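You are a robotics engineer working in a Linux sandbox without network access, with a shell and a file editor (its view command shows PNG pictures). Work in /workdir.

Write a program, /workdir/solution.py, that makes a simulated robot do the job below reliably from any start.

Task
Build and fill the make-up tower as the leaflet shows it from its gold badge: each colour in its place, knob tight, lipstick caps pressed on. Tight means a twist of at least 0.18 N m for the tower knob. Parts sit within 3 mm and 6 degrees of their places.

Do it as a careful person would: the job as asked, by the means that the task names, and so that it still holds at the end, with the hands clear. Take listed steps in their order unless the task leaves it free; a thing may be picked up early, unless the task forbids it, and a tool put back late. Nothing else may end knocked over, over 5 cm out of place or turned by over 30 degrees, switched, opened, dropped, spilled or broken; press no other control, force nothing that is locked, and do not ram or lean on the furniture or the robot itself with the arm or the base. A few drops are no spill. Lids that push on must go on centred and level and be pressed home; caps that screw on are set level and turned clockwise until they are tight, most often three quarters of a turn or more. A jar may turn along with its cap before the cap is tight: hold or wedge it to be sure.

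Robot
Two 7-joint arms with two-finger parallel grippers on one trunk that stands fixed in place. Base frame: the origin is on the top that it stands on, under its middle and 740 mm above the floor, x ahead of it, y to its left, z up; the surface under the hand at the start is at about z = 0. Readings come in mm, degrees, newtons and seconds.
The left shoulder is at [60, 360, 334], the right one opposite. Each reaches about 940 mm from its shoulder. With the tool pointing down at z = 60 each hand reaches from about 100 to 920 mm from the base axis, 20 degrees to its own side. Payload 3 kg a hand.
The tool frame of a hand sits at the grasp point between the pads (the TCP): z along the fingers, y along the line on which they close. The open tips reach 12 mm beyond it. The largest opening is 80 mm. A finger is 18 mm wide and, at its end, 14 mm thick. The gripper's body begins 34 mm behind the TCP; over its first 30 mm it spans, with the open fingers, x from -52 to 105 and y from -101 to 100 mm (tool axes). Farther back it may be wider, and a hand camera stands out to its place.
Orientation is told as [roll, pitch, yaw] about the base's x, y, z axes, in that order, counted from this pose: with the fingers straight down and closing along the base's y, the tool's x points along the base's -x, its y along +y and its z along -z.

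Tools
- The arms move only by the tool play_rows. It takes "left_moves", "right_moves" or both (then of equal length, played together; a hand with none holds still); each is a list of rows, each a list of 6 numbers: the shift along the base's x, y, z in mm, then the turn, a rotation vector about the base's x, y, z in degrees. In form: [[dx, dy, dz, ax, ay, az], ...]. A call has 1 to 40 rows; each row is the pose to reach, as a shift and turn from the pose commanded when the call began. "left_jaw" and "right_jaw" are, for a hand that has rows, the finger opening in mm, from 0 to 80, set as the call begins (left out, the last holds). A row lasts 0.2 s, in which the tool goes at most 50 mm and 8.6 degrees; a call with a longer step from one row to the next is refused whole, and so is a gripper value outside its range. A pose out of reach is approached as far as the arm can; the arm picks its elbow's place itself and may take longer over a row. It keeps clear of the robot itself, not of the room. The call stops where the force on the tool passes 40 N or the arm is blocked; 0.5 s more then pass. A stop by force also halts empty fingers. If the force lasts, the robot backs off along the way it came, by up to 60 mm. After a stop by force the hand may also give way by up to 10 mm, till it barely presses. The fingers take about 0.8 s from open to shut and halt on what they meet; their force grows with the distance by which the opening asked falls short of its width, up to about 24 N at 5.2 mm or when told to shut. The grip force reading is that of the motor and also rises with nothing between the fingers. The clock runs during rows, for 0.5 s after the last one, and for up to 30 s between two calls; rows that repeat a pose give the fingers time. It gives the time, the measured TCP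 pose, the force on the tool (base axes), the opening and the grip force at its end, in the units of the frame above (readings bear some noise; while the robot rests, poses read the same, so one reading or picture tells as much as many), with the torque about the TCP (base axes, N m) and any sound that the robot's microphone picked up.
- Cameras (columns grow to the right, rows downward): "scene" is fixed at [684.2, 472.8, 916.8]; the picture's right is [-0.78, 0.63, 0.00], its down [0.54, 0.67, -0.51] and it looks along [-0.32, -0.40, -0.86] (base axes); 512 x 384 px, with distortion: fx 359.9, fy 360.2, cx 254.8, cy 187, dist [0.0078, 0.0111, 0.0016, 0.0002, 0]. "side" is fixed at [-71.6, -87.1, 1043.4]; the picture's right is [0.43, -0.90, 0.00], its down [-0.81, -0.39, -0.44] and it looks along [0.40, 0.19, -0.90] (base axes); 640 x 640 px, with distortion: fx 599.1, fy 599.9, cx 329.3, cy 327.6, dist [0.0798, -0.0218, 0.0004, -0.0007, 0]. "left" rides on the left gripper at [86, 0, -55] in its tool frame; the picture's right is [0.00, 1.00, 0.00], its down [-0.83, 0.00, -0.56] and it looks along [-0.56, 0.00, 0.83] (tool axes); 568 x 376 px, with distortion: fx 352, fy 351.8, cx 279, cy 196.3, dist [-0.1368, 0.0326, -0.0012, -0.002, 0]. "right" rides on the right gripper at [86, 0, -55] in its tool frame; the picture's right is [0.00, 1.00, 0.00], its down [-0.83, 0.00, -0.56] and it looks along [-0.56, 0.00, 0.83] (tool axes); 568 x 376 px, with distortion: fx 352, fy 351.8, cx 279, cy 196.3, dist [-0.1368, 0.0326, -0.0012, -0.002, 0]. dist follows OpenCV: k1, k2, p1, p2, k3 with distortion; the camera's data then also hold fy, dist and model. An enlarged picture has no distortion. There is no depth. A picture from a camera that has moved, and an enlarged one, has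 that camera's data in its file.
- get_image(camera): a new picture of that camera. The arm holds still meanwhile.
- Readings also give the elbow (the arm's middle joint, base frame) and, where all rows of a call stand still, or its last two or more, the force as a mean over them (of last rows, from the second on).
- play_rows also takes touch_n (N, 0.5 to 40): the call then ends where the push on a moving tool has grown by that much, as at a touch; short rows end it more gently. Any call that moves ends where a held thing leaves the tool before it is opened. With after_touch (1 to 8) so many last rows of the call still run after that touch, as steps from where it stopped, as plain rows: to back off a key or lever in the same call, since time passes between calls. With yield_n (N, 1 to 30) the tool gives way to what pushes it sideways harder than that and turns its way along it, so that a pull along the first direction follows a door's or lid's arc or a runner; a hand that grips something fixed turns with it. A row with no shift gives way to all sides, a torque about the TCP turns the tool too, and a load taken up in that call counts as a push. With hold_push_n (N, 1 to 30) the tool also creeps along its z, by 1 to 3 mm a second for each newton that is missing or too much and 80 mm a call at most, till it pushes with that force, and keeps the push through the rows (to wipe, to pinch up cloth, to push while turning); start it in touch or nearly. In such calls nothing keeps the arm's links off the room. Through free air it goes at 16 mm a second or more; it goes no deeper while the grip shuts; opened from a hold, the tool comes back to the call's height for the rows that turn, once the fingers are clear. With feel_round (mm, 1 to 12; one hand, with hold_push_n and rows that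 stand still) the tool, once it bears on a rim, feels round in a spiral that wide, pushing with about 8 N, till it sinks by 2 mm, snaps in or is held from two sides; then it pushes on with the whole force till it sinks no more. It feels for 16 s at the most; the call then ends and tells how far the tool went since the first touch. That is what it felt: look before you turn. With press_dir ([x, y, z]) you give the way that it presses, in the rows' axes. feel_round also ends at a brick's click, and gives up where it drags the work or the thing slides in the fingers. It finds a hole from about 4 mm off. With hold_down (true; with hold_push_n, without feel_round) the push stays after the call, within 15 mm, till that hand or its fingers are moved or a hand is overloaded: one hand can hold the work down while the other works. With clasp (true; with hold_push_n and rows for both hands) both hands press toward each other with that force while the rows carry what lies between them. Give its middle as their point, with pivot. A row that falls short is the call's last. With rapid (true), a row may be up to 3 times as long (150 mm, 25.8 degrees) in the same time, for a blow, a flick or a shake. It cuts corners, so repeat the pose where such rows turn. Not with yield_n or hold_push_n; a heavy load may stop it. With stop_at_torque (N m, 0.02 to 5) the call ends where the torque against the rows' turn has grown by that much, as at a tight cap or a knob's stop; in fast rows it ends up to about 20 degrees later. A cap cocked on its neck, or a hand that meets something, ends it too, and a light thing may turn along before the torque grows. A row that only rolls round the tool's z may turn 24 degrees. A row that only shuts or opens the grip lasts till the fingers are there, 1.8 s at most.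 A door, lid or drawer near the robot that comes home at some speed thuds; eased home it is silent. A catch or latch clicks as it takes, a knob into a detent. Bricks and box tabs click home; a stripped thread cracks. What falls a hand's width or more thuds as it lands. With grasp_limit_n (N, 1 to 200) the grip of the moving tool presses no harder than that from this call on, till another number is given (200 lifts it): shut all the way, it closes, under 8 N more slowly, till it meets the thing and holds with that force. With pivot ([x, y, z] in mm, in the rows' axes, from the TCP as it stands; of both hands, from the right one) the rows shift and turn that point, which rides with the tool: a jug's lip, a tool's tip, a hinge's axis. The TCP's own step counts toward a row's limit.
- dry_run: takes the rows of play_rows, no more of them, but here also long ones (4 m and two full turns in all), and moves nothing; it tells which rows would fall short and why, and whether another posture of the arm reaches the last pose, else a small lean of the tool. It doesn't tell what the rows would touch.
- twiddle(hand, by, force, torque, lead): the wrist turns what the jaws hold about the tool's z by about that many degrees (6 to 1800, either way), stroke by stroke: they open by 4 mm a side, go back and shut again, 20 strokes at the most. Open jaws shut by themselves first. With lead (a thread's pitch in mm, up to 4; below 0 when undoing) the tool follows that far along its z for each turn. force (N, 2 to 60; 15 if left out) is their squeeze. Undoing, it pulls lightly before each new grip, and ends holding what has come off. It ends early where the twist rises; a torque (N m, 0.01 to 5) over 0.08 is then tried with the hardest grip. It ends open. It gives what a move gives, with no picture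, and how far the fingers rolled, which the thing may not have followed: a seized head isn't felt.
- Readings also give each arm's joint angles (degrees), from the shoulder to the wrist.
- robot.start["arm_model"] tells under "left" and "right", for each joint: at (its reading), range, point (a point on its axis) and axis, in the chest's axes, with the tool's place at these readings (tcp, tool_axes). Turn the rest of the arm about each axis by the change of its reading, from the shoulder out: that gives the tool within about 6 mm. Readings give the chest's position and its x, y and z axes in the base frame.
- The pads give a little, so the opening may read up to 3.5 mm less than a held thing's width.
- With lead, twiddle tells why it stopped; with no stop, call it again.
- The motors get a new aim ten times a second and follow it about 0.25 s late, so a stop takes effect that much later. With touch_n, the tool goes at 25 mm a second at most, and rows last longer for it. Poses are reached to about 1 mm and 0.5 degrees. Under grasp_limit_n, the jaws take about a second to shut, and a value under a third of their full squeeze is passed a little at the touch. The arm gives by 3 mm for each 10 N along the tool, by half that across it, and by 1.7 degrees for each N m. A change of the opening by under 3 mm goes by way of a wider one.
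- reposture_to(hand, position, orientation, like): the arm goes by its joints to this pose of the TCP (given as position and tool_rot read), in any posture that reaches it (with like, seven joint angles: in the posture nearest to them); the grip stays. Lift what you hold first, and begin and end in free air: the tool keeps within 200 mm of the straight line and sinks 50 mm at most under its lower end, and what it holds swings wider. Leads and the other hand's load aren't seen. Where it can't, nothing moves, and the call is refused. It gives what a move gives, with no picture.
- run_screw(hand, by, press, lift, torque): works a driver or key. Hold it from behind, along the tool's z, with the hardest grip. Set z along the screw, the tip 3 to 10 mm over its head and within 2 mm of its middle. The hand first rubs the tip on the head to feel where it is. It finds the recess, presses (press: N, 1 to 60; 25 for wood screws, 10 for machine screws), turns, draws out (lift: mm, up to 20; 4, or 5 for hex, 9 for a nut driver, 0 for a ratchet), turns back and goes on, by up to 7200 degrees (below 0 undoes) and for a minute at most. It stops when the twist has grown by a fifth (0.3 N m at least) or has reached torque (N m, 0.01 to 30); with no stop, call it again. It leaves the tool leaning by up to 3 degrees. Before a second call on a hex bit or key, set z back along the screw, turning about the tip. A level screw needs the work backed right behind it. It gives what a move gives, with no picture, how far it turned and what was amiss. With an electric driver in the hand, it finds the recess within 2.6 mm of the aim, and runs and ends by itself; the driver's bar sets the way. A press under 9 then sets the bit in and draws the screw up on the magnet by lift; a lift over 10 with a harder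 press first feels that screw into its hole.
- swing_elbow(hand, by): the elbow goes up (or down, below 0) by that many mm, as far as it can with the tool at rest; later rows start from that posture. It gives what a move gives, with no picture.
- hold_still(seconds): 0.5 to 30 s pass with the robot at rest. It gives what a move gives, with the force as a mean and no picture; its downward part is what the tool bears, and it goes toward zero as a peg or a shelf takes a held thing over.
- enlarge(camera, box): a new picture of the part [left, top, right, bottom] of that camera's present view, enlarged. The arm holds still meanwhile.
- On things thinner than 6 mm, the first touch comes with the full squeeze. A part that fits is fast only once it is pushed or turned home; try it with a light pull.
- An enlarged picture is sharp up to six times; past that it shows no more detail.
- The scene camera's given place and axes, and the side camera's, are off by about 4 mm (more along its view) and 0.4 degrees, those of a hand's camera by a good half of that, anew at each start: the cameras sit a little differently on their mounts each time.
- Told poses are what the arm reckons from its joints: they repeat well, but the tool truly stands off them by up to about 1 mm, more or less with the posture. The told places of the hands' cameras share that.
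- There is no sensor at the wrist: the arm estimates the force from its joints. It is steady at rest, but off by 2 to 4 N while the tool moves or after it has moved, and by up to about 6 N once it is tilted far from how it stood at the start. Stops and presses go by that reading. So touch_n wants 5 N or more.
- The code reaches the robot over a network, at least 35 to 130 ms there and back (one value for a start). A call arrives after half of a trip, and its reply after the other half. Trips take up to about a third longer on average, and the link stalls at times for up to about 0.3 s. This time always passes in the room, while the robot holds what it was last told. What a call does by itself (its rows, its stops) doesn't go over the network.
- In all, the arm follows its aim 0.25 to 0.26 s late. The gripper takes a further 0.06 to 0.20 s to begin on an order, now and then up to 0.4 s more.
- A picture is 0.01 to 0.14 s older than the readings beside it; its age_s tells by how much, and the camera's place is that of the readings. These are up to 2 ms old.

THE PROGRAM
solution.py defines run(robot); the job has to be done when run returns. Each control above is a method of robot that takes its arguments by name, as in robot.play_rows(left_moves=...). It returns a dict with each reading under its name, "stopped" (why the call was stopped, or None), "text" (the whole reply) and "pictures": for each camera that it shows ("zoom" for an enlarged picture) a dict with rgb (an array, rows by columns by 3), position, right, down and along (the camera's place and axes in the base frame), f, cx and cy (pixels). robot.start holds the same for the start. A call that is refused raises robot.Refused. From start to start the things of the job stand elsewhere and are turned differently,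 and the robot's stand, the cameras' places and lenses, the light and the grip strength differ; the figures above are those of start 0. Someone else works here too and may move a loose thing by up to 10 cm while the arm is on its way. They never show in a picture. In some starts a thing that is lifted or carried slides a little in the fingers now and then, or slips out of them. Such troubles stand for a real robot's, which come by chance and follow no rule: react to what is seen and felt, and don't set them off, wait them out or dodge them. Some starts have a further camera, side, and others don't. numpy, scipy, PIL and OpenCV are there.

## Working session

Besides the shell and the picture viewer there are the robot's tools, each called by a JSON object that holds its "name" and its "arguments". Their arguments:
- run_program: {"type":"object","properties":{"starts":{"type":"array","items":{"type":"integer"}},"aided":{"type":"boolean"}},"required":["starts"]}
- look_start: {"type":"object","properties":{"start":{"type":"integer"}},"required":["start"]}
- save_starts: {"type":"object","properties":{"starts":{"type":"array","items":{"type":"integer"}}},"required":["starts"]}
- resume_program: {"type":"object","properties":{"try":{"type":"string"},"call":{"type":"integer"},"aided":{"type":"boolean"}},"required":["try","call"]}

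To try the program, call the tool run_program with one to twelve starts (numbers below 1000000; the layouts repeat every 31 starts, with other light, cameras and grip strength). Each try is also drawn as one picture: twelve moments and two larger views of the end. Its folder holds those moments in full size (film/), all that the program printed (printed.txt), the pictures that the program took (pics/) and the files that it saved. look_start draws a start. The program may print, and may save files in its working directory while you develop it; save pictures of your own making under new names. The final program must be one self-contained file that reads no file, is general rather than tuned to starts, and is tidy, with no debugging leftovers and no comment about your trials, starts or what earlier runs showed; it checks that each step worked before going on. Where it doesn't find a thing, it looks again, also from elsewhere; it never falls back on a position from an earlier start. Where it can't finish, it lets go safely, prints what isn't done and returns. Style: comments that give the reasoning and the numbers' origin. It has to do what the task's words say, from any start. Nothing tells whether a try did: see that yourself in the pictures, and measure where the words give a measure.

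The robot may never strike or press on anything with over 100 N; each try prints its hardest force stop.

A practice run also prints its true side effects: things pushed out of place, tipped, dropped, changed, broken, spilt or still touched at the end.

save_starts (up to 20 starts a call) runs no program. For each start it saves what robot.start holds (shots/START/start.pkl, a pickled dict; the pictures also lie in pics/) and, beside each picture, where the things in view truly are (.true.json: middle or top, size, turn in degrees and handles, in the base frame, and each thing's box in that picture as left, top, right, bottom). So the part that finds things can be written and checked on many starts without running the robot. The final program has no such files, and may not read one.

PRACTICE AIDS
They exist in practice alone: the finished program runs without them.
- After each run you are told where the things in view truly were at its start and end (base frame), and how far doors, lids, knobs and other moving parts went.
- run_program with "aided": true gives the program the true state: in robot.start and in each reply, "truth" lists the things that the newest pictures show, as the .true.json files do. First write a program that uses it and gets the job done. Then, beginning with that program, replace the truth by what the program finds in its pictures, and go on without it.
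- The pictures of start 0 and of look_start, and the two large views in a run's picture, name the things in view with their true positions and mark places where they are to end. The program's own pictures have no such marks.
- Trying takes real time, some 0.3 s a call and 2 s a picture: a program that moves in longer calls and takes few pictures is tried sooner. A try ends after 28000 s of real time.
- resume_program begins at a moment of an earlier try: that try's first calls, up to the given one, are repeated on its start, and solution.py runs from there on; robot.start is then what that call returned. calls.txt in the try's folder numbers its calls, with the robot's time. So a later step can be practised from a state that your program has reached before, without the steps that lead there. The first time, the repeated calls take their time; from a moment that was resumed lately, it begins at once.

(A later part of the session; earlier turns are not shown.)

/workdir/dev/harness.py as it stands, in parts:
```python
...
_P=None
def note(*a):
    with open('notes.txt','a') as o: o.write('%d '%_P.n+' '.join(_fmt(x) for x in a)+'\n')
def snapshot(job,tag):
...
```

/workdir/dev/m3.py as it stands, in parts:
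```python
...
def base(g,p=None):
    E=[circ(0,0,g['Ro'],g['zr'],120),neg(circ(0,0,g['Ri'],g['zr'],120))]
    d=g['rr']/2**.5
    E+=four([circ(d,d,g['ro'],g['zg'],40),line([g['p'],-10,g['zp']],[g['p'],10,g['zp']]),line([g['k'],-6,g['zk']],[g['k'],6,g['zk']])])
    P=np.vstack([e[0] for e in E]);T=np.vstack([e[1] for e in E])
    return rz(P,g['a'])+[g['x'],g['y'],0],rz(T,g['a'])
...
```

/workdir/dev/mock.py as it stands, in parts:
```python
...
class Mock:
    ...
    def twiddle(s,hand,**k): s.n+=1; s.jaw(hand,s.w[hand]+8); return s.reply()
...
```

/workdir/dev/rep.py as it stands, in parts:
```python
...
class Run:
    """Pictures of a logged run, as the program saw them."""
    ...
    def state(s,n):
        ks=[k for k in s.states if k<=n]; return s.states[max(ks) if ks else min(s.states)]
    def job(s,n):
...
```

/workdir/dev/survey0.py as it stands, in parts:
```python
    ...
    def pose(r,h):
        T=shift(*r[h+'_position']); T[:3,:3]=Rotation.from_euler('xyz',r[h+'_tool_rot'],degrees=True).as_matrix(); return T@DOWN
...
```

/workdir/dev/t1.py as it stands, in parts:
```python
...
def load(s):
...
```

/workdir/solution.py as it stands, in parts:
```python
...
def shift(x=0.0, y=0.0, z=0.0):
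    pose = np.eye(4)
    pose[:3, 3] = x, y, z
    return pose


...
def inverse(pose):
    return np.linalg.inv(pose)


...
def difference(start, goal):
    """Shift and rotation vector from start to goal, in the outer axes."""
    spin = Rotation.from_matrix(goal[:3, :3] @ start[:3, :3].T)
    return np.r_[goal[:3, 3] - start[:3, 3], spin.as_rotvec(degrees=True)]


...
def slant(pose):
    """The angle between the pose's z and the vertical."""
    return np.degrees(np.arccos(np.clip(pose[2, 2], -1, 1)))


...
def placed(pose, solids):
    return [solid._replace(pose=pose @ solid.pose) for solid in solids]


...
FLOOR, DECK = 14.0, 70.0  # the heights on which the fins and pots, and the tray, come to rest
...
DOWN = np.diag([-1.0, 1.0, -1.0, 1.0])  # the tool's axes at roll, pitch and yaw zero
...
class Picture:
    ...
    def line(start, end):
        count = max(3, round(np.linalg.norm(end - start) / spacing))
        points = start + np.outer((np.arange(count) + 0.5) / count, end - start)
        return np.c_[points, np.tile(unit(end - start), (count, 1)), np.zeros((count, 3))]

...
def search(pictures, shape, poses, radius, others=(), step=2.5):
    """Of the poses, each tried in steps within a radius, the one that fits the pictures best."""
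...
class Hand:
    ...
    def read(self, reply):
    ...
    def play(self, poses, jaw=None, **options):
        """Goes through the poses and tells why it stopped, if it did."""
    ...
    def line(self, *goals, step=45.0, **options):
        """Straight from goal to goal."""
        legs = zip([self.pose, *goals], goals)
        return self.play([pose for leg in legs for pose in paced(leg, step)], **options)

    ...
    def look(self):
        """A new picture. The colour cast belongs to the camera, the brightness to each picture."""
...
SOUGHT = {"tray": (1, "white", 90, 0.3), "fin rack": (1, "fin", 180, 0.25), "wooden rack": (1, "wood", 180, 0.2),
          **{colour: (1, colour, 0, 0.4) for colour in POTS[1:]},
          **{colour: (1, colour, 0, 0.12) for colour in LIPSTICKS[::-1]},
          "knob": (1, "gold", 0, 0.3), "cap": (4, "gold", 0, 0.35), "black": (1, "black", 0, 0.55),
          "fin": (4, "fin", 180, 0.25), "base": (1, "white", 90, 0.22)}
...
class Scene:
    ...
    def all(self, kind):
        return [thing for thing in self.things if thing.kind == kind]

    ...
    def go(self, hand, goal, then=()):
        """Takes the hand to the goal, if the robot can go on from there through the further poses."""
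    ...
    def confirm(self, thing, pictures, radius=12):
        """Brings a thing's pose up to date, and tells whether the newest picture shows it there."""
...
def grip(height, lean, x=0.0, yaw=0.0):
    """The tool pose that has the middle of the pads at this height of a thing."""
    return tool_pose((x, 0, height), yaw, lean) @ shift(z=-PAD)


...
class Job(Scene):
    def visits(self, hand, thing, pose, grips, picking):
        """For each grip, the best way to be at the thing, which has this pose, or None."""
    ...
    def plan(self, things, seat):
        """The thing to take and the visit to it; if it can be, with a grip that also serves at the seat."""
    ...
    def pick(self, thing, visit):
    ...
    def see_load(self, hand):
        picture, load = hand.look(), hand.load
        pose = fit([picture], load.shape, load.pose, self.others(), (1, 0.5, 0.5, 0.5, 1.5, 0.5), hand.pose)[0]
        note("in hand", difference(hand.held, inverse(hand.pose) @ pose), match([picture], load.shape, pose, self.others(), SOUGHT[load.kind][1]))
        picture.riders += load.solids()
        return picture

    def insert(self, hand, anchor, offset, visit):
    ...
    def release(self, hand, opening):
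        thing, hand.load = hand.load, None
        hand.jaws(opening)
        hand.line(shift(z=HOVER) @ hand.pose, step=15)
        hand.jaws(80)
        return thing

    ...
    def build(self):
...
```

```bash
cd /workdir; cat dev/harness.py dev/build.py dev/mock.py dev/blind.py dev/rep.py dev/see.py dev/calls.py dev/common.py
```

```text
# ======== development harness
import pickle as _pk, time as _tm, sys as _sys, os as _os
def _fmt(v):
    if isinstance(v,np.ndarray) and v.shape==(4,4): return '<%.1f %.1f %.1f|%.1f%s>'%(*v[:3,3],heading(v),' s%.1f'%slant(v) if slant(v)>.05 else '')
    if isinstance(v,(np.ndarray,list,tuple)): return '['+' '.join(_fmt(x) for x in v)+']'
    if isinstance(v,(float,np.floating)): return ('%.2f' if abs(v)<3 else '%.1f')%v
    return str(v)
class Proxy:
    def __init__(s,robot,n=0): s.r=robot; s.start=robot.start; s.Refused=robot.Refused; s.n=n; s.last=None; s.npic=0; s.spent=0; s.t0=_tm.time(); s.simt=0
    def __getattr__(s,name):
        def f(**k):
            t=_tm.time(); r=getattr(s.r,name)(**k); s.spent+=_tm.time()-t; s.n+=1; s.last=r; s.simt=r.get('time',s.simt)
            with open('calls.pkl','ab') as o: _pk.dump((s.n,name,k,r),o)
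            return r
        return f
_P=None
def note(*a):
    with open('notes.txt','a') as o: o.write('%d '%_P.n+' '.join(_fmt(x) for x in a)+'\n')
def snapshot(job,tag):
    for h in job.hands: h.robot=None
    _pk.dump((_P.n,job),open(f'state_{_P.n:04d}_{tag}.pkl','wb')) if 0 else None
    idx={id(t):i for i,t in enumerate(job.things)}
    d=dict(n=_P.n,start=_P.start if _P.n0==0 else _P.start0,things=[dict(vars(t)) for t in job.things],
           hands=[{k:(idx.get(id(v)) if k=='load' else v) for k,v in vars(h).items() if k not in('robot','arm','resting')} for h in job.hands])
    for t in d['things']: t.pop('shape')
    d['start']={k:v for k,v in d['start'].items() if k!='pictures'}
    _pk.dump(d,open(f'state_{_P.n:04d}_{tag}.pkl','wb'))
    for h in job.hands: h.robot=_P
def restore(path):
    d=_pk.load(open(path,'rb')); _P.start0=d['start']; now=_P.start; _P.start=d['start']; _P.n=_P.n0=d['n']
    job=Job(_P)
    for t in d['things']:
        x=Thing(t['kind'],t['pose']); vars(x).update(t); job.things.append(x)
    job.base=job.all('base')[0]
    for h,v in zip(job.hands,d['hands']):
        vars(h).update(v); h.load=job.things[h.load] if h.load is not None else None
    return job
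RESUME=None
def main(job): job.build()
_inst=Job.install; _surv=Scene.survey
def _install(self,kind,*a,**k):
    r=_inst(self,kind,*a,**k); snapshot(self,kind); return r
def _survey(self):
    _surv(self); snapshot(self,'survey')
Job.install=_install; Scene.survey=_survey
def run(robot):
    global _P
    _P=Proxy(robot); _P.n0=0
    job=restore(RESUME) if RESUME else Job(_P)
    try: main(job)
    except Exception:
        import traceback; note(traceback.format_exc()); print(traceback.format_exc().splitlines()[-1][:100])
    note('END real',round(_tm.time()-_P.t0),'in calls',round(_P.spent),'sim',_P.simt,'cpu',round(_tm.process_time()))
import sys
names=['a_base','b_parts','d_arm','c_vision','e_rig','f_job']
if len(sys.argv)>1 and sys.argv[1]=='final':
    open('/workdir/solution.py','w').write(''.join(open(f'/workdir/src/{n}.py').read() for n in names))
else:
    extra=sys.argv[1] if len(sys.argv)>1 else ''
    s=''.join(open(f'/workdir/src/{n}.py').read() for n in names)+'\n'+open('/workdir/dev/harness.py').read()+'\n'+(open(extra).read() if extra else '')
    open('/workdir/solution.py','w').write(s)
"""Kinematic stand-in for the robot: python3 dev/mock.py '[0,1]' [blind] [events]"""
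import sys,os,json,glob,pickle,time
sys.path.insert(0,'/workdir/dev')
from common import *
PAINTS['paper']=(2,2,2)
class Mock:
    Refused=RuntimeError
    def __init__(s,n,events=None):
        s.start=pickle.load(open(f'/workdir/shots/{n}/start.pkl','rb')); st=s.start; s.rng=rng=np.random.default_rng(n)
        T=truth_things(json.load(open(f'/workdir/shots/{n}/pics/000_scene.true.json'))['things'])
        s.things=[Thing(k,p) for k,p in T]; fins=[p for k,p in T if k=='fin']
        r=fins[0].copy(); r[:3,3]=np.mean([p[:3,3] for p in fins],0)*[1,1,0]; s.things.append(Thing('fin rack',r))
        s.things.append(Thing('leaflet',shift(640,0,0)))
        s.arm={h:Arm(st['arm_model'][h],shift(*st['chest position'])) for h in HANDS}
        s.fixed=POST+[x for h in HANDS for x in s.arm[h].foot]
        for k in ('wooden rack','knob','cap','cap'):
            while True:
                p=shift(rng.uniform(120,520),rng.uniform(-450,100),0)@turn(z=rng.uniform(0,180)*(k=='wooden rack'))
                pts=carried(p,[[x,0,10] for x in ((-90,-45,0,45,90) if k=='wooden rack' else (0,))])
                if clearance(pts,np.zeros(len(pts)),s.solids(),90)>50: s.things.append(Thing(k,p)); break
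        s.pose={h:read_pose(st,h) for h in HANDS}; s.q={h:np.array(st[h+'_joint angles']) for h in HANDS}
        s.w={h:80. for h in HANDS}; s.load={h:None for h in HANDS}; s.n=0; s.t=0; s.rays=None; s.events=events or {}; s.lifts=0; s.warn=[]
        s.base=next(t for t in s.things if t.kind=='base')
    def solids(s,*skip): return s.fixed+[x for t in s.things if t not in skip for x in t.solids()]
    def reply(s,stopped=None):
        r=dict(stopped=stopped,text='',time=s.t)
        for h in HANDS:
            r[h+'_position']=s.pose[h][:3,3].tolist(); r[h+'_tool_rot']=Rotation.from_matrix((s.pose[h]@DOWN)[:3,:3]).as_euler('xyz',degrees=True).tolist()
            r[h+'_joint angles']=s.q[h].tolist(); r[h+'_width']=s.w[h]; r[h+'_force']=[0,0,0]; r[h+'_ft_torque']=[0,0,0]; r[h+'_finger_force']=20
        return r
    def follow(s,h,rows):
        q=s.q[h]; out=[]
        for row in rows:
            P=nudged(s.pose[h],np.array(row)); qq,ok=s.arm[h].solve(P[None],q[None],14,False); q=qq[0]
            e=difference(s.arm[h].tool(qq)[0],P); out.append((P,q,np.abs(e).max()<2 and s.arm[h].slack(q)>-1))
        return out
    def dry_run(s,**k):
        s.n+=1; h=next(iter(k))[:-6]; F=s.follow(h,k[h+'_moves']); bad=[o for o in F if not o[2]]
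        if bad: s.warn.append(f'{s.n} dry {h} {np.round(bad[0][0][:3,3])} {np.round(bad[0][1])}')
        return dict(text='would fall short' if bad else 'ok',stopped=None)
    def support(s,t):
        if apart(t.pose,s.base.pose)>80 or slant(t.pose)>20: return 4*(t.kind=='fin' and any(apart(t.pose,r.pose)<60 for r in s.things if r.kind=='fin rack'))
        return dict(fin=14,tray=70,knob=76,cap=110).get(t.kind,14 if t.kind in POTS else 76)
    def lowest(s,t): return min(edges(x,np.array([0,0,1e3]),4)[:,0,2].min() for x in t.solids())
    def play_rows(s,**k):
        s.n+=1; stopped=None
        for h in HANDS:
            if h+'_moves' not in k: continue
            rows=np.array(k[h+'_moves']); assert len(rows)<=40
            P=[s.pose[h]]+[nudged(s.pose[h],r) for r in rows]; d=np.array([difference(a,b) for a,b in zip(P,P[1:])])
            assert np.linalg.norm(d[:,:3],axis=1).max()<=50,d
            assert all(np.linalg.norm(x[3:])<=8.6 or (np.linalg.norm(x[3:])<=24 and np.linalg.norm(np.cross(x[3:],p[:3,2]))<.5) for x,p in zip(d,P)),d
            if h+'_jaw' in k: s.jaw(h,k[h+'_jaw'])
            for P,q,ok in s.follow(h,rows):
                if not ok: s.warn.append(f'{s.n} {h} short {np.round(P[:3,3])} {np.round(q)}'); break
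                up=P[2,3]-s.pose[h][2,3]; s.pose[h],s.q[h]=P,q; s.t+=.2
                t=s.load[h] and s.load[h][0]
                if t:
                    t.pose=P@s.load[h][1]; low=s.lowest(t)-s.support(t)
                    if low<0 and up<0 and ('touch_n' in k or 'hold_push_n' in k):
                        s.pose[h]=shift(z=-low)@P; t.pose=s.pose[h]@s.load[h][1]; stopped='touch' if 'touch_n' in k else None
                    if t.pose[2,3]>60 and s.lifts in s.events and up>0: stopped=s.event(h,s.events.pop(s.lifts))
                b=hand_balls(s.w[h]); near=[x for x in s.things if x is t or distance(P[:3,3],x.solids()[0]._replace(bore=0))<8 or x.kind=='tray' and apart(x.pose,P)<50 and P[2,3]-x.pose[2,3]<45]
                g=clearance(carried(P,b[:,:3]),b[:,3],[TABLE]+s.solids(*near))
                if g<-.3: s.warn.append(f'{s.n} {h} hit {g:.1f} {np.round(P[:3,3])}')
                if stopped: break
            if 'stop_at_torque' in k and not stopped and s.rng.random()<.5: stopped='torque'
        s.t+=.5; return s.reply(stopped)
    def event(s,h,e):
        t=s.load[h][0]
        if e=='slide': s.load[h]=(t,shift(0,0,3)@turn(y=8)@s.load[h][1]); return None
        s.load[h]=None; s.w[h]=0
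        while True:
            p=shift(*(t.pose[:2,3]+s.rng.normal(0,50,2)))@turn(z=s.rng.uniform(0,360))
            if clearance(carried(p,[[0,0,10]]),np.zeros(1),s.solids(t),90)>(60 if t.kind in('tray','fin') else 45): break
        t.pose=p@RESTS[t.kind][e]; return 'the held thing left the tool'
    def jaw(s,h,w):
        P=s.pose[h]
        if s.load[h] and w>s.w[h]:
            t=s.load[h][0]; t.pose=shift(z=s.support(t)-s.lowest(t))@t.pose; s.load[h]=None
        if s.load[h]: return
        if w<s.w[h]:
            ys=np.arange(-s.w[h]/2,s.w[h]/2,.1); pts=carried(P,np.c_[0*ys,ys,0*ys+PAD])
            for t in s.things:
                inside=ys[np.min([distance(pts,x) for x in t.solids()],0)<0]
                if len(inside) and t.kind in HANDLING and np.ptp(inside)>w:
                    t.pose=P@shift(y=-(inside[0]+inside[-1])/2)@inverse(P)@t.pose; s.load[h]=(t,inverse(P)@t.pose); s.w[h]=np.ptp(inside)-.6; s.lifts+=1; return
        s.w[h]=w
    def twiddle(s,hand,**k): s.n+=1; s.jaw(hand,s.w[hand]+8); return s.reply()
    def hold_still(s,**k): s.n+=1; return s.reply()
    def get_image(s,camera):
        s.n+=1; d=dict(s.start['pictures'][camera]); M=shift(86,0,-55); M[:3,:3]=np.column_stack([[0,1,0],[-.8273,0,-.5618],[-.5618,0,.8273]]); P=s.pose[camera]; C=P@M
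        d.update(position=C[:3,3],right=C[:3,0],down=C[:3,1],along=C[:3,2])
        if BLIND: d['rgb']=np.full((8,8,3),100,np.uint8); return dict(pictures={camera:d})
        if s.rays is None:
            g=np.stack(np.meshgrid(np.arange(568.),np.arange(376.)),-1).reshape(-1,1,2)
            u=cv2.undistortPoints(g,np.array([[d['f'],0,d['cx']],[0,d['fy'],d['cy']],[0,0,1]]),d['dist'])[:,0]; s.rays=unit(np.c_[u,np.ones(len(u))])
        w=s.w[camera]/2; S=s.solids()+placed(P,[box((-9,9),(k*w,k*(w+14)),(-34,12)) for k in(-1,1)])
        S+=placed(s.base.pose,[b for a in range(-9,10,3) for b in placed(turn(z=a),[box((86,87.4),(-2.5,2.5),(3,22),'gold')])])
        S=[x._replace(paint='paper') if x.half.max()==215 else x for x in S if np.linalg.norm(x.pose[:3,3]-C[:3,3])<900]
        which,nor,_=cast(C[:3,3],s.rays@C[:3,:3].T,S)
        col=np.nan_to_num(np.array([PAINTS[x.paint] for x in S]+[(1,1,1)]),nan=.3); col[[x.paint=='black' for x in S]+[False]]=.25
        im=col[which]*(.55+.45*nor[:,2:].clip(0)+.08*nor[:,:1])*110
        d['rgb']=np.clip(cv2.GaussianBlur(im.reshape(376,568,3),(0,0),.6)+s.rng.normal(0,1.5,(376,568,3)),0,255).astype(np.uint8)
        return dict(pictures={camera:d})
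def _fmt(v):
    if isinstance(v,np.ndarray) and v.shape==(4,4): return '<%.1f %.1f %.1f|%.1f%s>'%(*v[:3,3],heading(v),' s%.1f'%slant(v) if slant(v)>.05 else '')
    if isinstance(v,(np.ndarray,list,tuple)): return '['+' '.join(_fmt(x) for x in v)+']'
    if isinstance(v,(float,np.floating)): return ('%.2f' if abs(v)<3 else '%.1f')%v
    return str(v)
if __name__=='__main__':
    BLIND='blind' in sys.argv; events=eval(sys.argv[-1]) if '{' in sys.argv[-1] else {}
    import common
    for n in eval(sys.argv[1]):
        R=Mock(n,dict(events)); t0=time.time(); log=open(f'/tmp/mock{n}.txt','w',buffering=1)
        common.note=lambda *a: log.write('%d '%R.n+' '.join(_fmt(x) for x in a)+'\n')
        job=Job(R)
        if BLIND:
            exec(open('/workdir/dev/blind.py').read())
        try: job.build(); res='ok'
        except Exception:
            import traceback; res=traceback.format_exc()[-700:]
        print(n,res,'calls',R.n,'sim',round(R.t),'cpu',round(time.time()-t0),R.warn[:3],flush=True)
def _survey():
    job.things=[Thing(t.kind,t.pose.copy()) for t in R.things]; job.base=job.all('base')[0]
def _confirm(thing,pictures,*a,**k):
    t=min((t for t in R.things if t.kind==thing.kind),key=lambda t:apart(t.pose,thing.pose))
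    return apart(t.pose,thing.pose)<12
job.survey=_survey; job.confirm=_confirm; job.see_load=lambda hand:None
from common import *
from calls import calls
class Run:
    """Pictures of a logged run, as the program saw them."""
    def __init__(s,pat):
        s.d=glob.glob(f'/workdir/runs/{pat}')[0]; s.C={n:(name,k,r) for n,name,k,r in calls(s.d)}
        s.states={int(os.path.basename(f)[6:10]):pickle.load(open(f,'rb')) for f in glob.glob(s.d+'/state_*.pkl')}
    def state(s,n):
        ks=[k for k in s.states if k<=n]; return s.states[max(ks) if ks else min(s.states)]
    def job(s,n):
        d=s.state(n)
        class Rb: start=d['start']
        job=Job(Rb)
        for t in d['things']:
            x=Thing(t['kind'],t['pose']); vars(x).update(t); job.things.append(x)
        job.base=job.all('base')[0]
        if not hasattr(s,'cal'):
            s.cal={}
            for h in job.hands:
                ns=[n for n,(name,k,r) in s.C.items() if name=='get_image' and k['camera']==h.name]
                if len(ns) and min(s.C)<5:
                    P=[s.pic(n,job) for n in ns[:12]]; h.width=80; h.calibrate(P[:5]); s.cal[h.name]=dict(mount=h.mount,greys=h.greys,offsets=h.offsets)
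                else: s.cal[h.name]={k:d['hands'][HANDS.index(h.name)][k] for k in('mount','greys','offsets')}
        for h in job.hands: vars(h).update({k:(list(v) if k!='mount' else v) for k,v in s.cal[h.name].items()})
        return job
    def pic(s,n,job=None):
        job=job or s.job(n); name,k,r=s.C[n]; h=job.hands[HANDS.index(k['camera'])]
        m=max(i for i in s.C if i<n and 'left_position' in s.C[i][2]); h.read(s.C[m][2])
        class Rb: get_image=staticmethod(lambda **k: r)
        h.robot=Rb; p=h.look(); p.rgb=r['pictures'][h.name]['rgb']; p.tool=h.pose; p.hand=h.name; p.n=n; p.width=h.width
        p.truth=truth_things(r['truth']) if r.get('truth') else None; p.raw=r.get('truth')
        return p
def draw(p,items,others=(),s=2,crop=None):
    im=cv2.resize((255*(p.rgb/255.)**.75).astype(np.uint8),None,fx=s,fy=s,interpolation=cv2.INTER_CUBIC)
    for shape,pose in items:
        o=Outline(p,shape,pose,list(others)); px=p.pixels(carried(pose,o.points))
        if not o.count: continue
        f=o.found(px[None],o.normals*np.maximum(.6*o.scale,1.3)[:,None])[0]
        for (u,v),x in zip((px+.5)*s-.5,f): cv2.circle(im,(int(round(u)),int(round(v))),0 if s<3 else 1,(0,255,0) if x>.2 else (255,255,0) if x>-.1 else (255,0,0),-1)
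    if crop: im=im[int(crop[1]*s):int(crop[3]*s),int(crop[0]*s):int(crop[2]*s)].copy()
    cv2.putText(im,str(p.n),(3,15),0,.5,(255,255,0),1); return im
def near(p,kind,pose): return min((q for k,q in p.truth if k==kind),key=lambda q:np.linalg.norm(q[:3,3]-pose[:3,3]))
# python3 dev/see.py run '[49,51]' cols scale [crop x0,y0,x1,y1]
import sys; sys.path.insert(0,'/workdir/dev')
from calls import calls
from mk import *
import glob
d=glob.glob(f'/workdir/runs/{sys.argv[1]}*')[0]; want=list(eval(sys.argv[2])); s=float(sys.argv[4]) if len(sys.argv)>4 else 1
C={n:r for n,name,k,r in calls(d)}; ims=[]
for n in want:
    for p in C[n]['pictures'].values():
        im=(255*(p['rgb']/255.)**.8).astype(np.uint8)
        if len(sys.argv)>5: x0,y0,x1,y1=eval(sys.argv[5]); im=im[y0:y1,x0:x1]
        im=cv2.resize(im,None,fx=s,fy=s,interpolation=cv2.INTER_CUBIC if s>1 else cv2.INTER_AREA); cv2.putText(im,str(n),(3,15),0,.5,(255,255,0),1); ims.append(im)
mont(ims,int(sys.argv[3]) if len(sys.argv)>3 else 3)
import pickle,sys,numpy as np
def calls(d):
    out=[]
    with open(d+'/calls.pkl','rb') as f:
        while True:
            try: out.append(pickle.load(f))
            except EOFError: return out
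if __name__=='__main__':
    a,b=int(sys.argv[2]),int(sys.argv[3])
    for n,name,k,r in calls(sys.argv[1]):
        if a<=n<=b:
            h='left' if 'left_moves' in k or k.get('hand')=='left' else 'right'
            kk={x:((len(v),np.round(v[-1],1).tolist()) if x.endswith('moves') else v) for x,v in k.items()}
            print(n,name,kk,'->',r.get('stopped'),*([r[h+x] for x in('_position','_tool_rot','_force','_ft_torque','_width')] if h+'_position' in r else [r['text'][:300] if name=='dry_run' else '']),{x:v for x,v in r.items() if not x.startswith(('left','right','chest','text','pictures','truth','stopped','time','taken'))} or '')
import pickle, glob, sys, re, time
sys.path.insert(0,'/workdir/dev')
from mk import mont
import os
for f in ('a_base','b_parts','d_arm','c_vision','e_rig','f_job'):
    if os.path.exists(f'/workdir/src/{f}.py'): exec(compile(open(f'/workdir/src/{f}.py').read(),f'/workdir/src/{f}.py','exec'))
def kind_of(name):
    for k in ('base','fin','tray','cap','knob'):
        if name.endswith(k): return k
    return name.split()[0]
def truth_things(T):
    out=[]
    for t in T:
        k=kind_of(t['name']); c=t['centre']
        out.append((k,shift(c[0],c[1],t['foot_top_z'][0])@turn(z=t['yaw']-(90 if k=='base' else 0))))
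    return out
def read_pose(r,h):
    T=shift(*r[h+'_position']); T[:3,:3]=Rotation.from_euler('xyz',r[h+'_tool_rot'],degrees=True).as_matrix(); return T@DOWN
SURV={int(re.search(r'start(\d+)',f).group(1)):f for f in glob.glob('/workdir/runs/01[01]_start*/log.pkl')}
```

View /workdir/start0/pics/000_scene.png

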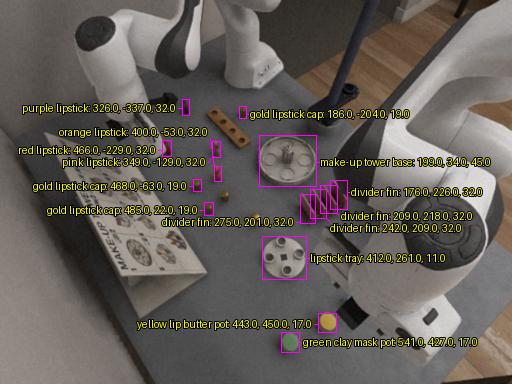

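```bash
cd /workdir; for d in runs/014_*; do echo $d; ls $d | head -30; tail -12 $d/notes.txt | cut -c1-220; done
```

```text
runs/014_start1
calls.pkl
calls.txt
film
film.png
notes.txt
pics
printed.txt
solution.py
state_0053_survey.pkl
state_0076_fin.pkl
state_0098_fin.pkl
state_0120_fin.pkl
state_0146_fin.pkl
state_0166_black.pkl
    self.install(colour, self.base, turn(z=angle) @ shift(RING, 0, FLOOR))
    ~~~~~~~~~~~~^^^^^^^^^^^^^^^^^^^^^^^^^^^^^^^^^^^^^^^^^^^^^^^^^^^^^^^^^^
  File "solution.py", line 1265, in _install
    r=_inst(self,kind,*a,**k); snapshot(self,kind); return r
  File "solution.py", line 1184, in install
    self.pick(thing, start)
    ~~~~~~~~~^^^^^^^^^^^^^^
  File "solution.py", line 1130, in pick
    raise Trouble("moved")
<run_path>.Trouble: moved

172 END real 435 in calls 388 sim 273.9 cpu 39
runs/014_start2
calls.pkl
calls.txt
film
film.png
notes.txt
pics
printed.txt
solution.py
state_0048_survey.pkl
state_0071_fin.pkl
state_0093_fin.pkl
state_0115_fin.pkl
state_0137_fin.pkl
state_0157_black.pkl
state_0217_yellow.pkl
state_0239_green.pkl
state_0259_blue.pkl
  File "solution.py", line 1214, in build
    tray = self.install("tray", self.base, shift(z=DECK))
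  File "solution.py", line 1265, in _install
    r=_inst(self,kind,*a,**k); snapshot(self,kind); return r
  File "solution.py", line 1191, in install
    self.insert(hand, anchor, offset, end)
    ~~~~~~~~~~~^^^^^^^^^^^^^^^^^^^^^^^^^^^
  File "solution.py", line 1157, in insert
    raise Trouble("moved")
<run_path>.Trouble: moved

271 END real 671 in calls 608 sim 431.4 cpu 56
runs/014_start4
calls.pkl
calls.txt
film
film.png
notes.txt
pics
printed.txt
solution.py
state_0053_survey.pkl
state_0076_fin.pkl
state_0098_fin.pkl
state_0120_fin.pkl
    self.install("fin", self.base, turn(z=90 * k) @ shift(FIN_MIDDLE, 0, FLOOR))
    ~~~~~~~~~~~~^^^^^^^^^^^^^^^^^^^^^^^^^^^^^^^^^^^^^^^^^^^^^^^^^^^^^^^^^^^^^^^^
  File "solution.py", line 1265, in _install
    r=_inst(self,kind,*a,**k); snapshot(self,kind); return r
  File "solution.py", line 1184, in install
    self.pick(thing, start)
    ~~~~~~~~~^^^^^^^^^^^^^^
  File "solution.py", line 1126, in pick
    raise Trouble("moved")
<run_path>.Trouble: moved

144 END real 362 in calls 315 sim 233.9 cpu 36
```

```bash
cd /workdir; cat runs/014_start2/notes.txt | cut -c1-200 | sed -n '18,400p' | grep -v '^  ' | tail -120; cat runs/014_start2/printed.txt | tail -20 | cut -c1-300
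```

```text
86 stage 56 None [-0.24 2.25 55.9 0.10 -0.10 0.11] [0.00 0.60 0.60] 2.40
87 stage 18 None [0.26 2.15 18.2 -0.00 -0.20 -0.19] [1.30 1.30 1.20] 2.40
88 stage 16 None [0.26 0.25 15.8 -0.10 0.20 -0.09] [1.40 1.30 1.00] 2.40
89 stage -2 stopped in row 9 (right hand): the force on the tool changed by as much as was asked; the commanded pose now lies on the row's line, as far along as the tool got [-0.14 -0.45 2.02 -0.10 0.
93 confirm base [-0.36 0.38 0.00 0.00 0.00 0.09] 0.37
93 confirm fin [-0.26 0.26 0.00 0.00 0.00 0.09] 0.48
93 plan fin right <189.2 194.5 4.0|95.9> 15.0 4.4 2.20 11 [0.03 -0.26 0.97]
96 confirm fin [-4.1 -0.15 0.00 0.00 0.00 -0.24] 0.75
98 confirm fin [0.01 -0.03 0.06 0.00 0.00 0.01] 0.78
100 at grasp [-0.16 -0.31 0.56 -0.19 -0.12 -0.13]
101 width 2.40 [-0.16 -0.31 0.66 -0.19 -0.12 -0.13] [-1.20 1.00 2.50]
105 in hand [1.82 0.50 -0.02 -0.18 0.79 0.07] 0.66
105 confirm base [0.51 -0.62 0.00 0.00 0.00 -0.26] 0.65
107 in hand [-0.65 0.71 -0.08 -0.17 -0.13 0.14] 0.68
107 confirm base [0.32 -0.06 0.27 0.00 0.00 -0.09] 0.60
108 stage 56 None [-2.72 -0.05 55.3 -0.10 0.10 -0.02] [-0.40 0.60 0.90] 2.40
109 stage 18 None [-2.92 0.35 18.0 -0.00 -0.40 0.06] [-1.70 1.70 1.10] 2.40
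110 stage 16 None [0.68 0.15 16.3 -0.10 0.10 -0.02] [-1.40 0.10 0.70] 2.40
111 stage -2 stopped in row 10 (right hand): the force on the tool changed by as much as was asked; the commanded pose now lies on the row's line, as far along as the tool got [0.48 -0.05 -0.03 -0.10 
115 confirm base [-0.16 -0.05 0.00 0.00 0.00 0.11] 0.62
115 confirm fin [-0.55 -0.29 0.00 0.00 0.00 -0.04] 0.73
115 plan fin right <155.4 191.0 4.0|95.9> 15.0 2.46 2.25 17 [0.00 0.00 1.00]
118 confirm fin [-4.9 -0.53 0.00 0.00 0.00 -0.40] 0.29
120 confirm fin [-0.25 -0.66 0.94 0.00 0.00 0.05] 0.73
122 at grasp [0.26 0.42 0.08 0.21 -0.08 -0.11]
123 width 2.40 [0.16 0.42 0.18 0.21 -0.08 -0.11] [-0.70 1.70 1.40]
127 in hand [-0.33 1.21 -0.03 -0.45 -0.09 0.16] 0.66
127 confirm base [-0.60 -0.31 0.00 0.00 0.00 -0.04] 0.58
129 in hand [-0.67 0.73 -0.08 -0.15 -0.11 0.07] 0.73
129 confirm base [0.20 0.67 -0.56 0.00 0.00 0.04] 0.59
130 stage 56 None [0.15 -2.74 55.9 -0.10 0.10 0.05] [-0.60 1.60 1.40] 2.40
131 stage 18 None [0.25 -2.44 18.3 -0.10 0.10 0.05] [-1.70 1.00 0.10] 2.40
132 stage 16 None [-0.35 -0.44 16.3 0.50 -0.29 -0.06] [0.50 1.30 0.30] 2.40
133 stage -2 stopped in row 10 (right hand): the force on the tool changed by as much as was asked; the commanded pose now lies on the row's line, as far along as the tool got [0.25 0.16 1.51 -0.10 0.
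137 confirm base [0.05 0.63 0.00 0.00 0.00 -0.01] 0.56
137 confirm fin [-0.37 0.89 0.00 0.00 0.00 -0.29] 0.43
137 plan black right <329.8 195.5 0.0|0.3> 22.0 0.88 3.1 53.2 [0.00 0.00 1.00]
140 confirm black [-1.94 0.15 0.00 0.00 0.00 0.06] 0.81
142 confirm black [0.55 0.14 -1.57 0.00 0.00 0.05] 0.82
144 at grasp [0.06 -0.43 -0.88 0.28 0.10 0.12]
145 width 38.1 [0.06 -0.43 -0.78 0.28 0.10 0.12] [-0.40 1.40 1.50]
149 in hand [-0.12 0.41 -0.06 -0.09 -0.09 -0.03] 0.28
149 confirm base [-0.69 -0.43 0.00 0.00 0.00 0.27] 0.38
151 in hand [-1.34 0.13 -0.46 0.02 -2.05 0.01] 0.59
151 confirm base [0.08 -0.13 0.35 0.00 0.00 0.02] 0.39
152 stage 7 None [-0.28 -0.81 6.7 -0.08 0.21 0.08] [-0.10 0.80 1.00] 38.1
153 stage -2 None [1.52 -0.01 -0.25 -0.24 -0.67 0.08] [-0.10 -0.50 5.6] 38.1
157 confirm base [0.59 0.80 0.00 0.00 0.00 0.07] 0.37
157 confirm black [1.27 -0.88 0.00 0.00 0.00 0.03] 0.44
157 plan yellow left <36.6 206.7 0.0|1.0> 30.0 3.4 None 53.2 [0.00 0.00 1.00]
159 trouble out of reach
159 plan yellow left <36.6 206.7 0.0|1.0> 30.0 3.5 None 53.2 [0.00 0.00 1.00]
160 trouble out of reach
160 plan yellow left <36.6 206.7 0.0|1.0> 45.0 3.4 None 53.2 [0.62 -0.34 0.71]
161 trouble out of reach
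161 plan yellow right <36.6 206.7 0.0|1.0> 60.0 2.46 None 53.2 [0.76 -0.42 0.50]
162 trouble out of reach
162 plan yellow left <36.6 206.7 0.0|1.0> 45.0 3.6 None 53.2 [0.51 -0.49 0.71]
165 confirm yellow [0.96 -0.94 0.00 0.00 0.00 0.04] 0.95
167 confirm yellow [-0.26 0.51 0.04 0.00 0.00 -0.03] 0.98
169 at grasp [-0.10 0.08 -0.01 -0.29 0.00 0.26]
170 width 37.8 [-0.10 0.08 -0.11 0.14 0.14 0.35] [2.00 -1.40 -0.90]
171 aside
178 plan yellow right <490.0 280.0 0.0|30.0> 30.0 0.92 5.0 53.2 [0.00 0.00 1.00]
182 confirm yellow [-1.97 -0.49 0.00 0.00 0.00 -0.03] 0.91
184 confirm yellow [-0.10 0.22 0.59 0.00 0.00 -0.02] 0.90
186 at grasp [-0.24 -0.75 0.28 -0.07 0.04 -0.19]
187 width 37.8 [-0.24 -0.75 0.18 -0.07 0.04 -0.19] [-0.60 0.60 1.50]
189 trouble out of reach
189 aside
196 plan yellow left <490.0 280.0 0.0|-30.0> 22.0 0.88 5.6 53.2 [0.00 0.00 1.00]
200 confirm yellow [2.24 0.11 0.00 0.00 0.00 -0.01] 0.92
202 confirm yellow [-0.10 -0.23 0.09 0.00 0.00 -0.01] 0.90
204 at grasp [0.05 0.32 0.77 -0.09 0.00 -0.14]
205 width 37.8 [0.05 0.32 0.77 0.37 0.10 0.37] [1.20 -0.80 -0.70]
209 in hand [1.06 1.11 0.25 -0.30 -1.59 -0.11] 0.11
209 confirm base [2.53 -0.59 0.00 0.00 0.00 -0.31] 0.28
211 in hand [0.45 1.59 0.20 -0.40 -2.78 -0.14] 0.45
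211 confirm base [0.13 -0.20 0.57 0.00 0.00 0.02] 0.28
212 stage 7 None [0.67 0.70 7.8 -0.14 0.14 -0.16] [0.20 -0.30 0.90] 37.8
213 stage -2 stopped in row 4 (left hand): the force on the tool changed by as much as was asked; the commanded pose now lies on the row's line, as far along as the tool got [0.37 0.40 4.6 0.00 -0.00 
217 confirm base [0.17 0.17 0.00 0.00 0.00 0.47] 0.29
217 confirm yellow [-1.56 -0.65 0.00 0.00 0.00 0.02] 0.56
217 plan green right <239.3 351.6 0.0|1.3> 30.0 2.07 4.7 53.2 [0.00 0.00 1.00]
221 confirm green [-1.62 -0.38 0.00 0.00 0.00 -0.02] 0.82
223 confirm green [-0.36 0.13 -0.07 0.00 0.00 -0.03] 0.79
225 at grasp [0.13 0.21 0.33 0.00 0.00 -0.12]
226 width 37.8 [0.13 0.21 0.33 0.00 0.00 -0.12] [-0.30 -0.30 3.5]
231 in hand [-2.53 0.48 -1.20 -0.31 -3.0 -0.18] 0.48
231 confirm base [-3.5 -0.60 0.00 0.00 0.00 -0.64] 0.26
233 in hand [-0.55 0.50 -0.22 0.09 -1.86 0.08] 0.11
233 confirm base [0.28 0.01 -0.43 0.00 0.00 0.48] 0.28
234 stage 7 None [0.14 -0.05 7.6 0.02 0.26 -0.23] [1.80 0.50 1.30] 37.4
235 stage -2 stopped in row 3 (right hand): the force on the tool changed by as much as was asked; the commanded pose now lies on the row's line, as far along as the tool got [0.34 -0.05 6.2 0.02 0.26
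239 confirm base [0.19 0.29 0.00 0.00 0.00 -0.13] 0.30
239 confirm green [-0.26 -0.71 0.00 0.00 0.00 0.04] 0.03
239 plan blue right <327.9 300.0 0.0|2.5> 22.0 0.90 3.1 53.2 [0.00 0.00 1.00]
243 confirm blue [-2.17 0.06 0.00 0.00 0.00 0.02] 0.72
245 confirm blue [0.16 -0.09 -0.22 0.00 0.00 0.02] 0.69
247 at grasp [-0.22 -0.30 0.08 0.00 0.00 0.12]
248 width 37.8 [-0.12 -0.30 0.18 0.00 0.00 0.12] [-0.50 0.00 2.10]
252 in hand [-2.40 0.34 -0.79 -0.27 -2.70 -0.11] 0.51
252 confirm base [0.63 0.38 0.00 0.00 0.00 0.34] 0.35
254 in hand [-2.48 -0.05 -0.75 -0.26 -2.85 -0.12] 0.58
254 confirm base [-0.24 -0.06 0.09 0.00 0.00 -0.28] 0.29
255 stage 7 stopped in row 6 (right hand): the force on the tool changed by as much as was asked; the commanded pose now lies on the row's line, as far along as the tool got [0.08 -0.17 11.4 0.46 -0.4
259 confirm base [0.25 0.35 0.00 0.00 0.00 -0.68] 0.28
259 confirm blue [-1.85 -0.02 0.00 0.00 0.00 -0.00] 0.08
259 plan tray right <443.7 57.8 0.0|2.1> 0.00 1.52 0.83 41.8 [0.00 0.00 1.00]
262 confirm tray [-2.10 0.46 0.00 0.00 0.00 -0.19] 0.53
264 confirm tray [0.03 -0.50 1.01 0.00 0.00 -0.03] 0.53
266 at grasp [0.13 0.12 -0.01 -0.00 0.10 -0.13]
267 width 27.6 [0.13 0.12 -0.01 -0.00 0.10 -0.13] [0.60 -0.30 0.00]
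271 in hand [0.65 0.40 0.52 0.02 -0.31 0.02] 0.49
271 confirm base [-0.43 1.14 0.00 0.00 0.00 1.63] 0.20
271 trouble moved
271 Traceback (most recent call last):
<run_path>.Trouble: moved

271 END real 671 in calls 608 sim 431.4 cpu 56
 in build
    tray = self.install("tray", self.base, shift(z=DECK))
  File "solution.py", line 1265, in _install
    r=_inst(self,kind,*a,**k); snapshot(self,kind); return r
  File "solution.py", line 1191, in install
    self.insert(hand, anchor, offset, end)
    ~~~~~~~~~~~^^^^^^^^^^^^^^^^^^^^^^^^^^^
  File "solution.py", line 1157, in insert
    raise Trouble("moved")
<run_path>.Trouble: moved
```

View /workdir/runs/014_start2/film.png

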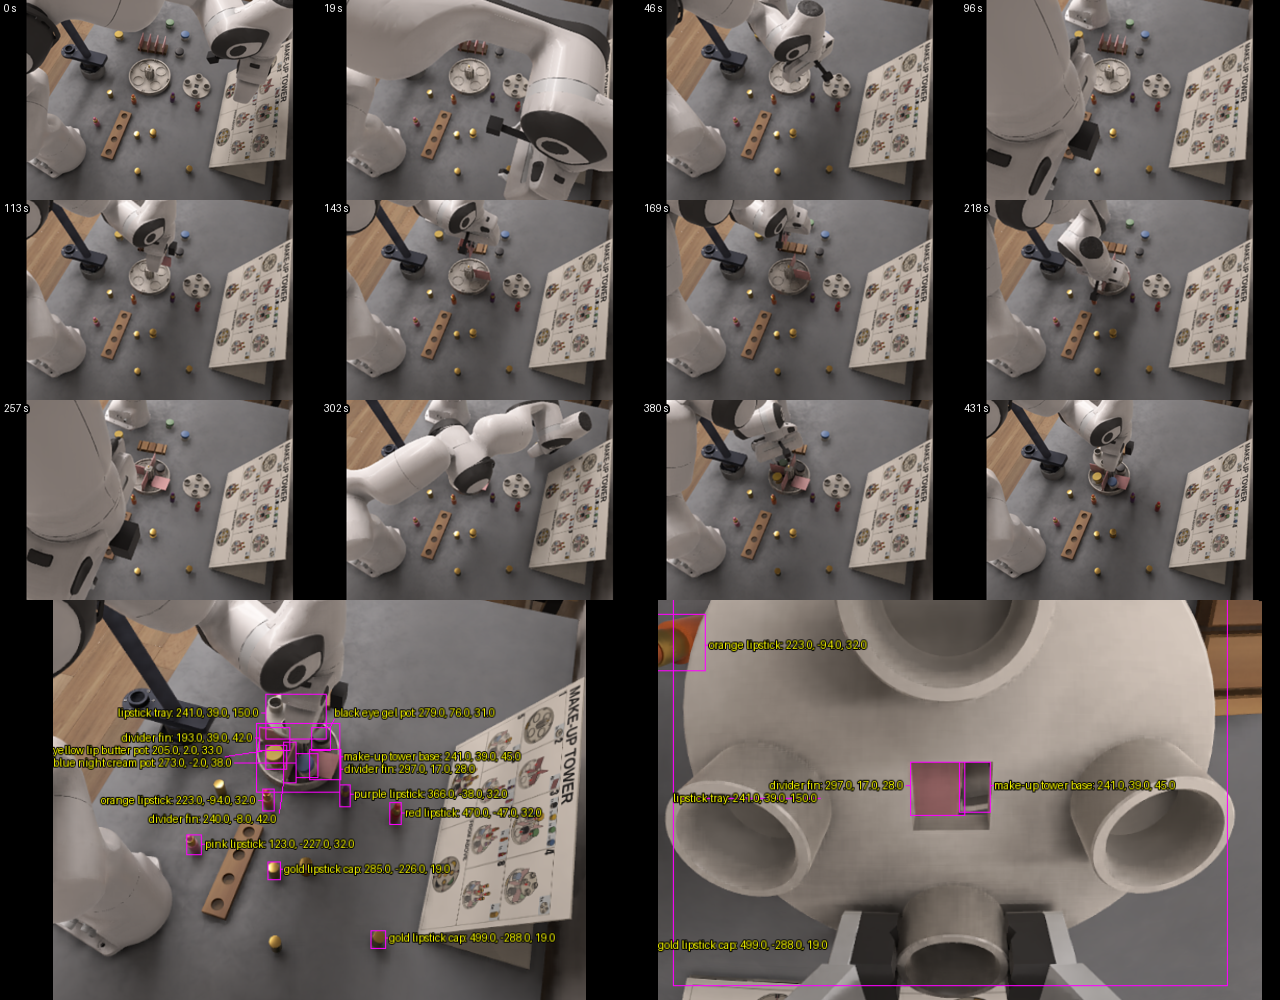

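```bash
cd /workdir; cat > dev/mkstate.py <<'EOF'
# python3 dev/mkstate.py RUN n  -> /tmp/state.pkl with fresh calibration
import sys; sys.path.insert(0,'/workdir/dev')
from rep import *
R=Run(sys.argv[1]); n=int(sys.argv[2]); job=R.job(n); d=R.state(n)
for h,v in zip(job.hands,d['hands']):
    h.read(R.C[max(i for i in R.C if i<=n and 'left_position' in R.C[i][2])][2])
    v.clear(); v.update({k:x for k,x in vars(h).items() if k not in('robot','arm','resting')})
    print(h.name,difference(np.eye(4),h.mount).round(2))
pickle.dump(d,open('/workdir/dev/state.pkl','wb'))
for t in d['things']: print(t['kind'],t['pose'][:3,3].round(1),t['seated'])
EOF
OMP_NUM_THREADS=1 python3 dev/mkstate.py 014_start2 259
python3 - <<'EOF'
import re
s=open('/workdir/dev/build.py').read()
s=s.replace("    open('/workdir/solution.py','w').write(s)","""    import re,base64
    m=re.search(r"^RESUME='(.*)'",s,re.M)
    if m: s=s.replace(m.group(0),'RESUME=%r'%base64.b64encode(open(m.group(1),'rb').read()))
    open('/workdir/solution.py','w').write(s)""")
open('/workdir/dev/build.py','w').write(s)
s=open('/workdir/dev/harness.py').read()
s=s.replace("d=_pk.load(open(path,'rb'));","import base64; d=_pk.loads(base64.b64decode(path));")
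s=s.replace("    _pk.dump((_P.n,job),open(f'state_{_P.n:04d}_{tag}.pkl','wb')) if 0 else None\n","")
open('/workdir/dev/harness.py','w').write(s)
EOF
cat > dev/x1.py <<'EOF'
RESUME='/workdir/dev/state.pkl'
def tr(kind):
    return [(t['centre'],t['foot_top_z'],t['yaw']) for t in _P.last.get('truth',[]) if kind in t['name']]
def say(tag,hand,tool):
    note(tag,difference(tool,hand.pose),hand.force,hand.torque,hand.width,'|',_P.last['stopped'],'|',{k:v for k,v in _P.last.items() if not k.startswith(('left','right','chest','text','pictures','truth','stopped'))})
def tower(job):
    return [s for t in job.things if t is job.base or (t.seated and t.kind=='tray') for s in placed(inverse(job.base.pose)@t.pose,t.shape)]
def take(job,kind,seat):
    _,thing,start,end=job.plan([t for t in job.all(kind) if not t.seated],seat)
    hand=start.hand; note('plan',kind,hand.name,slant(start.grip@DOWN),end and end.cost)
    job.pick(thing,start); hand.look()
    end=job.visits(hand,thing,seat,[inverse(hand.held)],False)[0]
    return hand,thing,end
def put(job,kind,anchor,offset,entry):
    hand,thing,end=take(job,kind,anchor.pose@offset)
    tool=lambda h:anchor.pose@offset@shift(z=h)@end.place@inverse(hand.held)
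    job.go(hand,tool(entry+50)@shift(x=-45*(kind=='tray')))
    P=[job.see_load(hand)]; job.confirm(anchor,P,4)
    hand.line(tool(entry+25)); P.append(job.see_load(hand)); job.confirm(anchor,P,2)
    hand.line(tool(entry+3),step=10); hand.look()
    hand.line(tool(-2),step=2,touch_n=6); say('down',hand,tool(0)); hand.look(); note(tr(kind),tr('base'))
    return hand,thing,end,tool
def feel(hand,tool,kind,push=8,r=3):
    hand.play([hand.aim]*5,hold_push_n=push,feel_round=r,press_dir=[0,0,-1]); say('feel',hand,tool(0)); note(_P.last['text'][:500]); hand.look(); note(tr(kind),tr('base'))
def done(job,hand,thing,end,pose):
    job.release(hand,end.opening+4); thing.pose,thing.seated=pose@end.place,True
    p=hand.look(); job.confirm(thing,[p],3); note(tr(thing.kind),tr('base')); snapshot(job,thing.kind)
def main(job):
    for k in list(SOUGHT): SOUGHT[k]=(*SOUGHT[k][:3],0.1)
    hand,tray,end,tool=put(job,'tray',job.base,shift(z=DECK),20)
    if difference(tool(0),hand.pose)[2]>1.5: feel(hand,tool,'tray',5)
    done(job,hand,tray,end,job.base.pose@shift(z=DECK))
    hand,knob,end,tool=put(job,'knob',tray,shift(z=6),14)
    snapshot(job,'onstud')
    feel(hand,tool,'knob',6)
    snapshot(job,'felt')
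    for i in range(2):
        r=_P.twiddle(hand=hand.name,by=1080,force=15,torque=0.3,lead=1.0); hand.read(r); note(r['text'][:900]); say('tw',hand,tool(0))
        hand.look(); note(tr('base'),tr('tray'))
    done(job,hand,knob,end,tray.pose@shift(z=6))
EOF
python3 dev/build.py dev/x1.py; python3 -c "import ast;ast.parse(open('solution.py').read())"
```

```text
left [ 0.65  1.72 -1.49 -0.01 -0.   -0.04]
right [ 0.55  1.34  2.71 -0.    0.01  0.05]
leaflet [560. -48.   0.] False
base [240.7  39.8   0. ] False
tray [443.7  57.8   0. ] False
fin rack [206.1 196.3   0. ] False
fin [288.7  39.4  14. ] True
fin [240.8  88.   14. ] True
fin [192.1  39.9  14. ] True
fin [239.9  -7.3  14. ] True
wooden rack [-214.7 -212.1    0. ] False
yellow [201.2   1.9  14. ] True
green [203.4  77.7  14. ] True
blue [278.    1.8  14. ] True
red [470.5 -45.7   0. ] False
orange [222.7 -92.9   0. ] False
pink [ 124.2 -226.3    0. ] False
purple [366.8 -37.5   0. ] False
knob [ 338.1 -199.8    0. ] False
cap [ 334.3 -349.1    0. ] False
cap [ 498.8 -287.3    0. ] False
cap [ 286.1 -226.3    0. ] False
cap [122.  -94.9   0. ] False
black [278.6  77.1  14. ] True
```

{"name": "resume_program", "arguments": {"try": "014_start2", "call": 259, "aided": true}}

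```text
start 2: the program ran to its end; ended at 524 s after 51 calls; force stops 0; side effects: none; picture: runs/015_start2/film.png
truly, at the start (base frame, mm): make-up tower base middle [243.0, 39.0, 45.0], turned 90.0 degrees; divider fin middle [154.0, 191.0, 32.0], turned -84.0 degrees; blue night cream pot middle [326.0, 300.0, 17.0], turned -146.0 degrees; red lipstick middle [470.0, -47.0, 32.0], turned 38.0 degrees; divider fin middle [187.0, 194.0, 32.0], turned -84.0 degrees; green clay mask pot middle [238.0, 351.0, 17.0], turned -21.0 degrees; pink lipstick middle [123.0, -227.0, 32.0], turned -88.0 degrees; divider fin middle [221.0, 198.0, 32.0], turned -84.0 degrees; yellow lip butter pot middle [36.0, 206.0, 17.0], turned 108.0 degrees; purple lipstick middle [366.0, -38.0, 32.0], turned -17.0 degrees; divider fin middle [255.0, 202.0, 32.0], turned -84.0 degrees; black eye gel pot middle [328.0, 196.0, 17.0], turned 159.0 degrees; orange lipstick middle [223.0, -94.0, 32.0], turned 65.0 degrees; lipstick tray middle [442.0, 58.0, 11.0], turned -88.0 degrees; gold lipstick cap middle [285.0, -226.0, 19.0], turned 111.0 degrees; gold lipstick cap middle [499.0, -288.0, 19.0], turned -84.0 degrees
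truly, at the end (base frame, mm): make-up tower base middle [304.0, 88.0, 45.0], turned 85.0 degrees; divider fin middle [299.0, 41.0, 42.0], turned -95.0 degrees; blue night cream pot middle [332.0, 44.0, 37.0], turned -165.0 degrees; red lipstick middle [470.0, -47.0, 32.0], turned 38.0 degrees; divider fin middle [256.0, 92.0, 42.0], turned -4.0 degrees; green clay mask pot middle [269.0, 127.0, 31.0], turned 121.0 degrees; pink lipstick middle [123.0, -227.0, 32.0], turned -88.0 degrees; divider fin middle [307.0, 135.0, 42.0], turned -95.0 degrees; yellow lip butter pot middle [264.0, 54.0, 33.0], turned 44.0 degrees; purple lipstick middle [366.0, -38.0, 32.0], turned -17.0 degrees; divider fin middle [359.0, 62.0, 28.0], turned 171.0 degrees; black eye gel pot middle [345.0, 121.0, 31.0], turned -162.0 degrees; orange lipstick middle [223.0, -94.0, 32.0], turned 65.0 degrees; lipstick tray middle [304.0, 88.0, 81.0], turned 179.0 degrees; gold lipstick cap middle [285.0, -226.0, 19.0], turned 111.0 degrees; gold lipstick cap middle [499.0, -288.0, 19.0], turned -84.0 degrees
```

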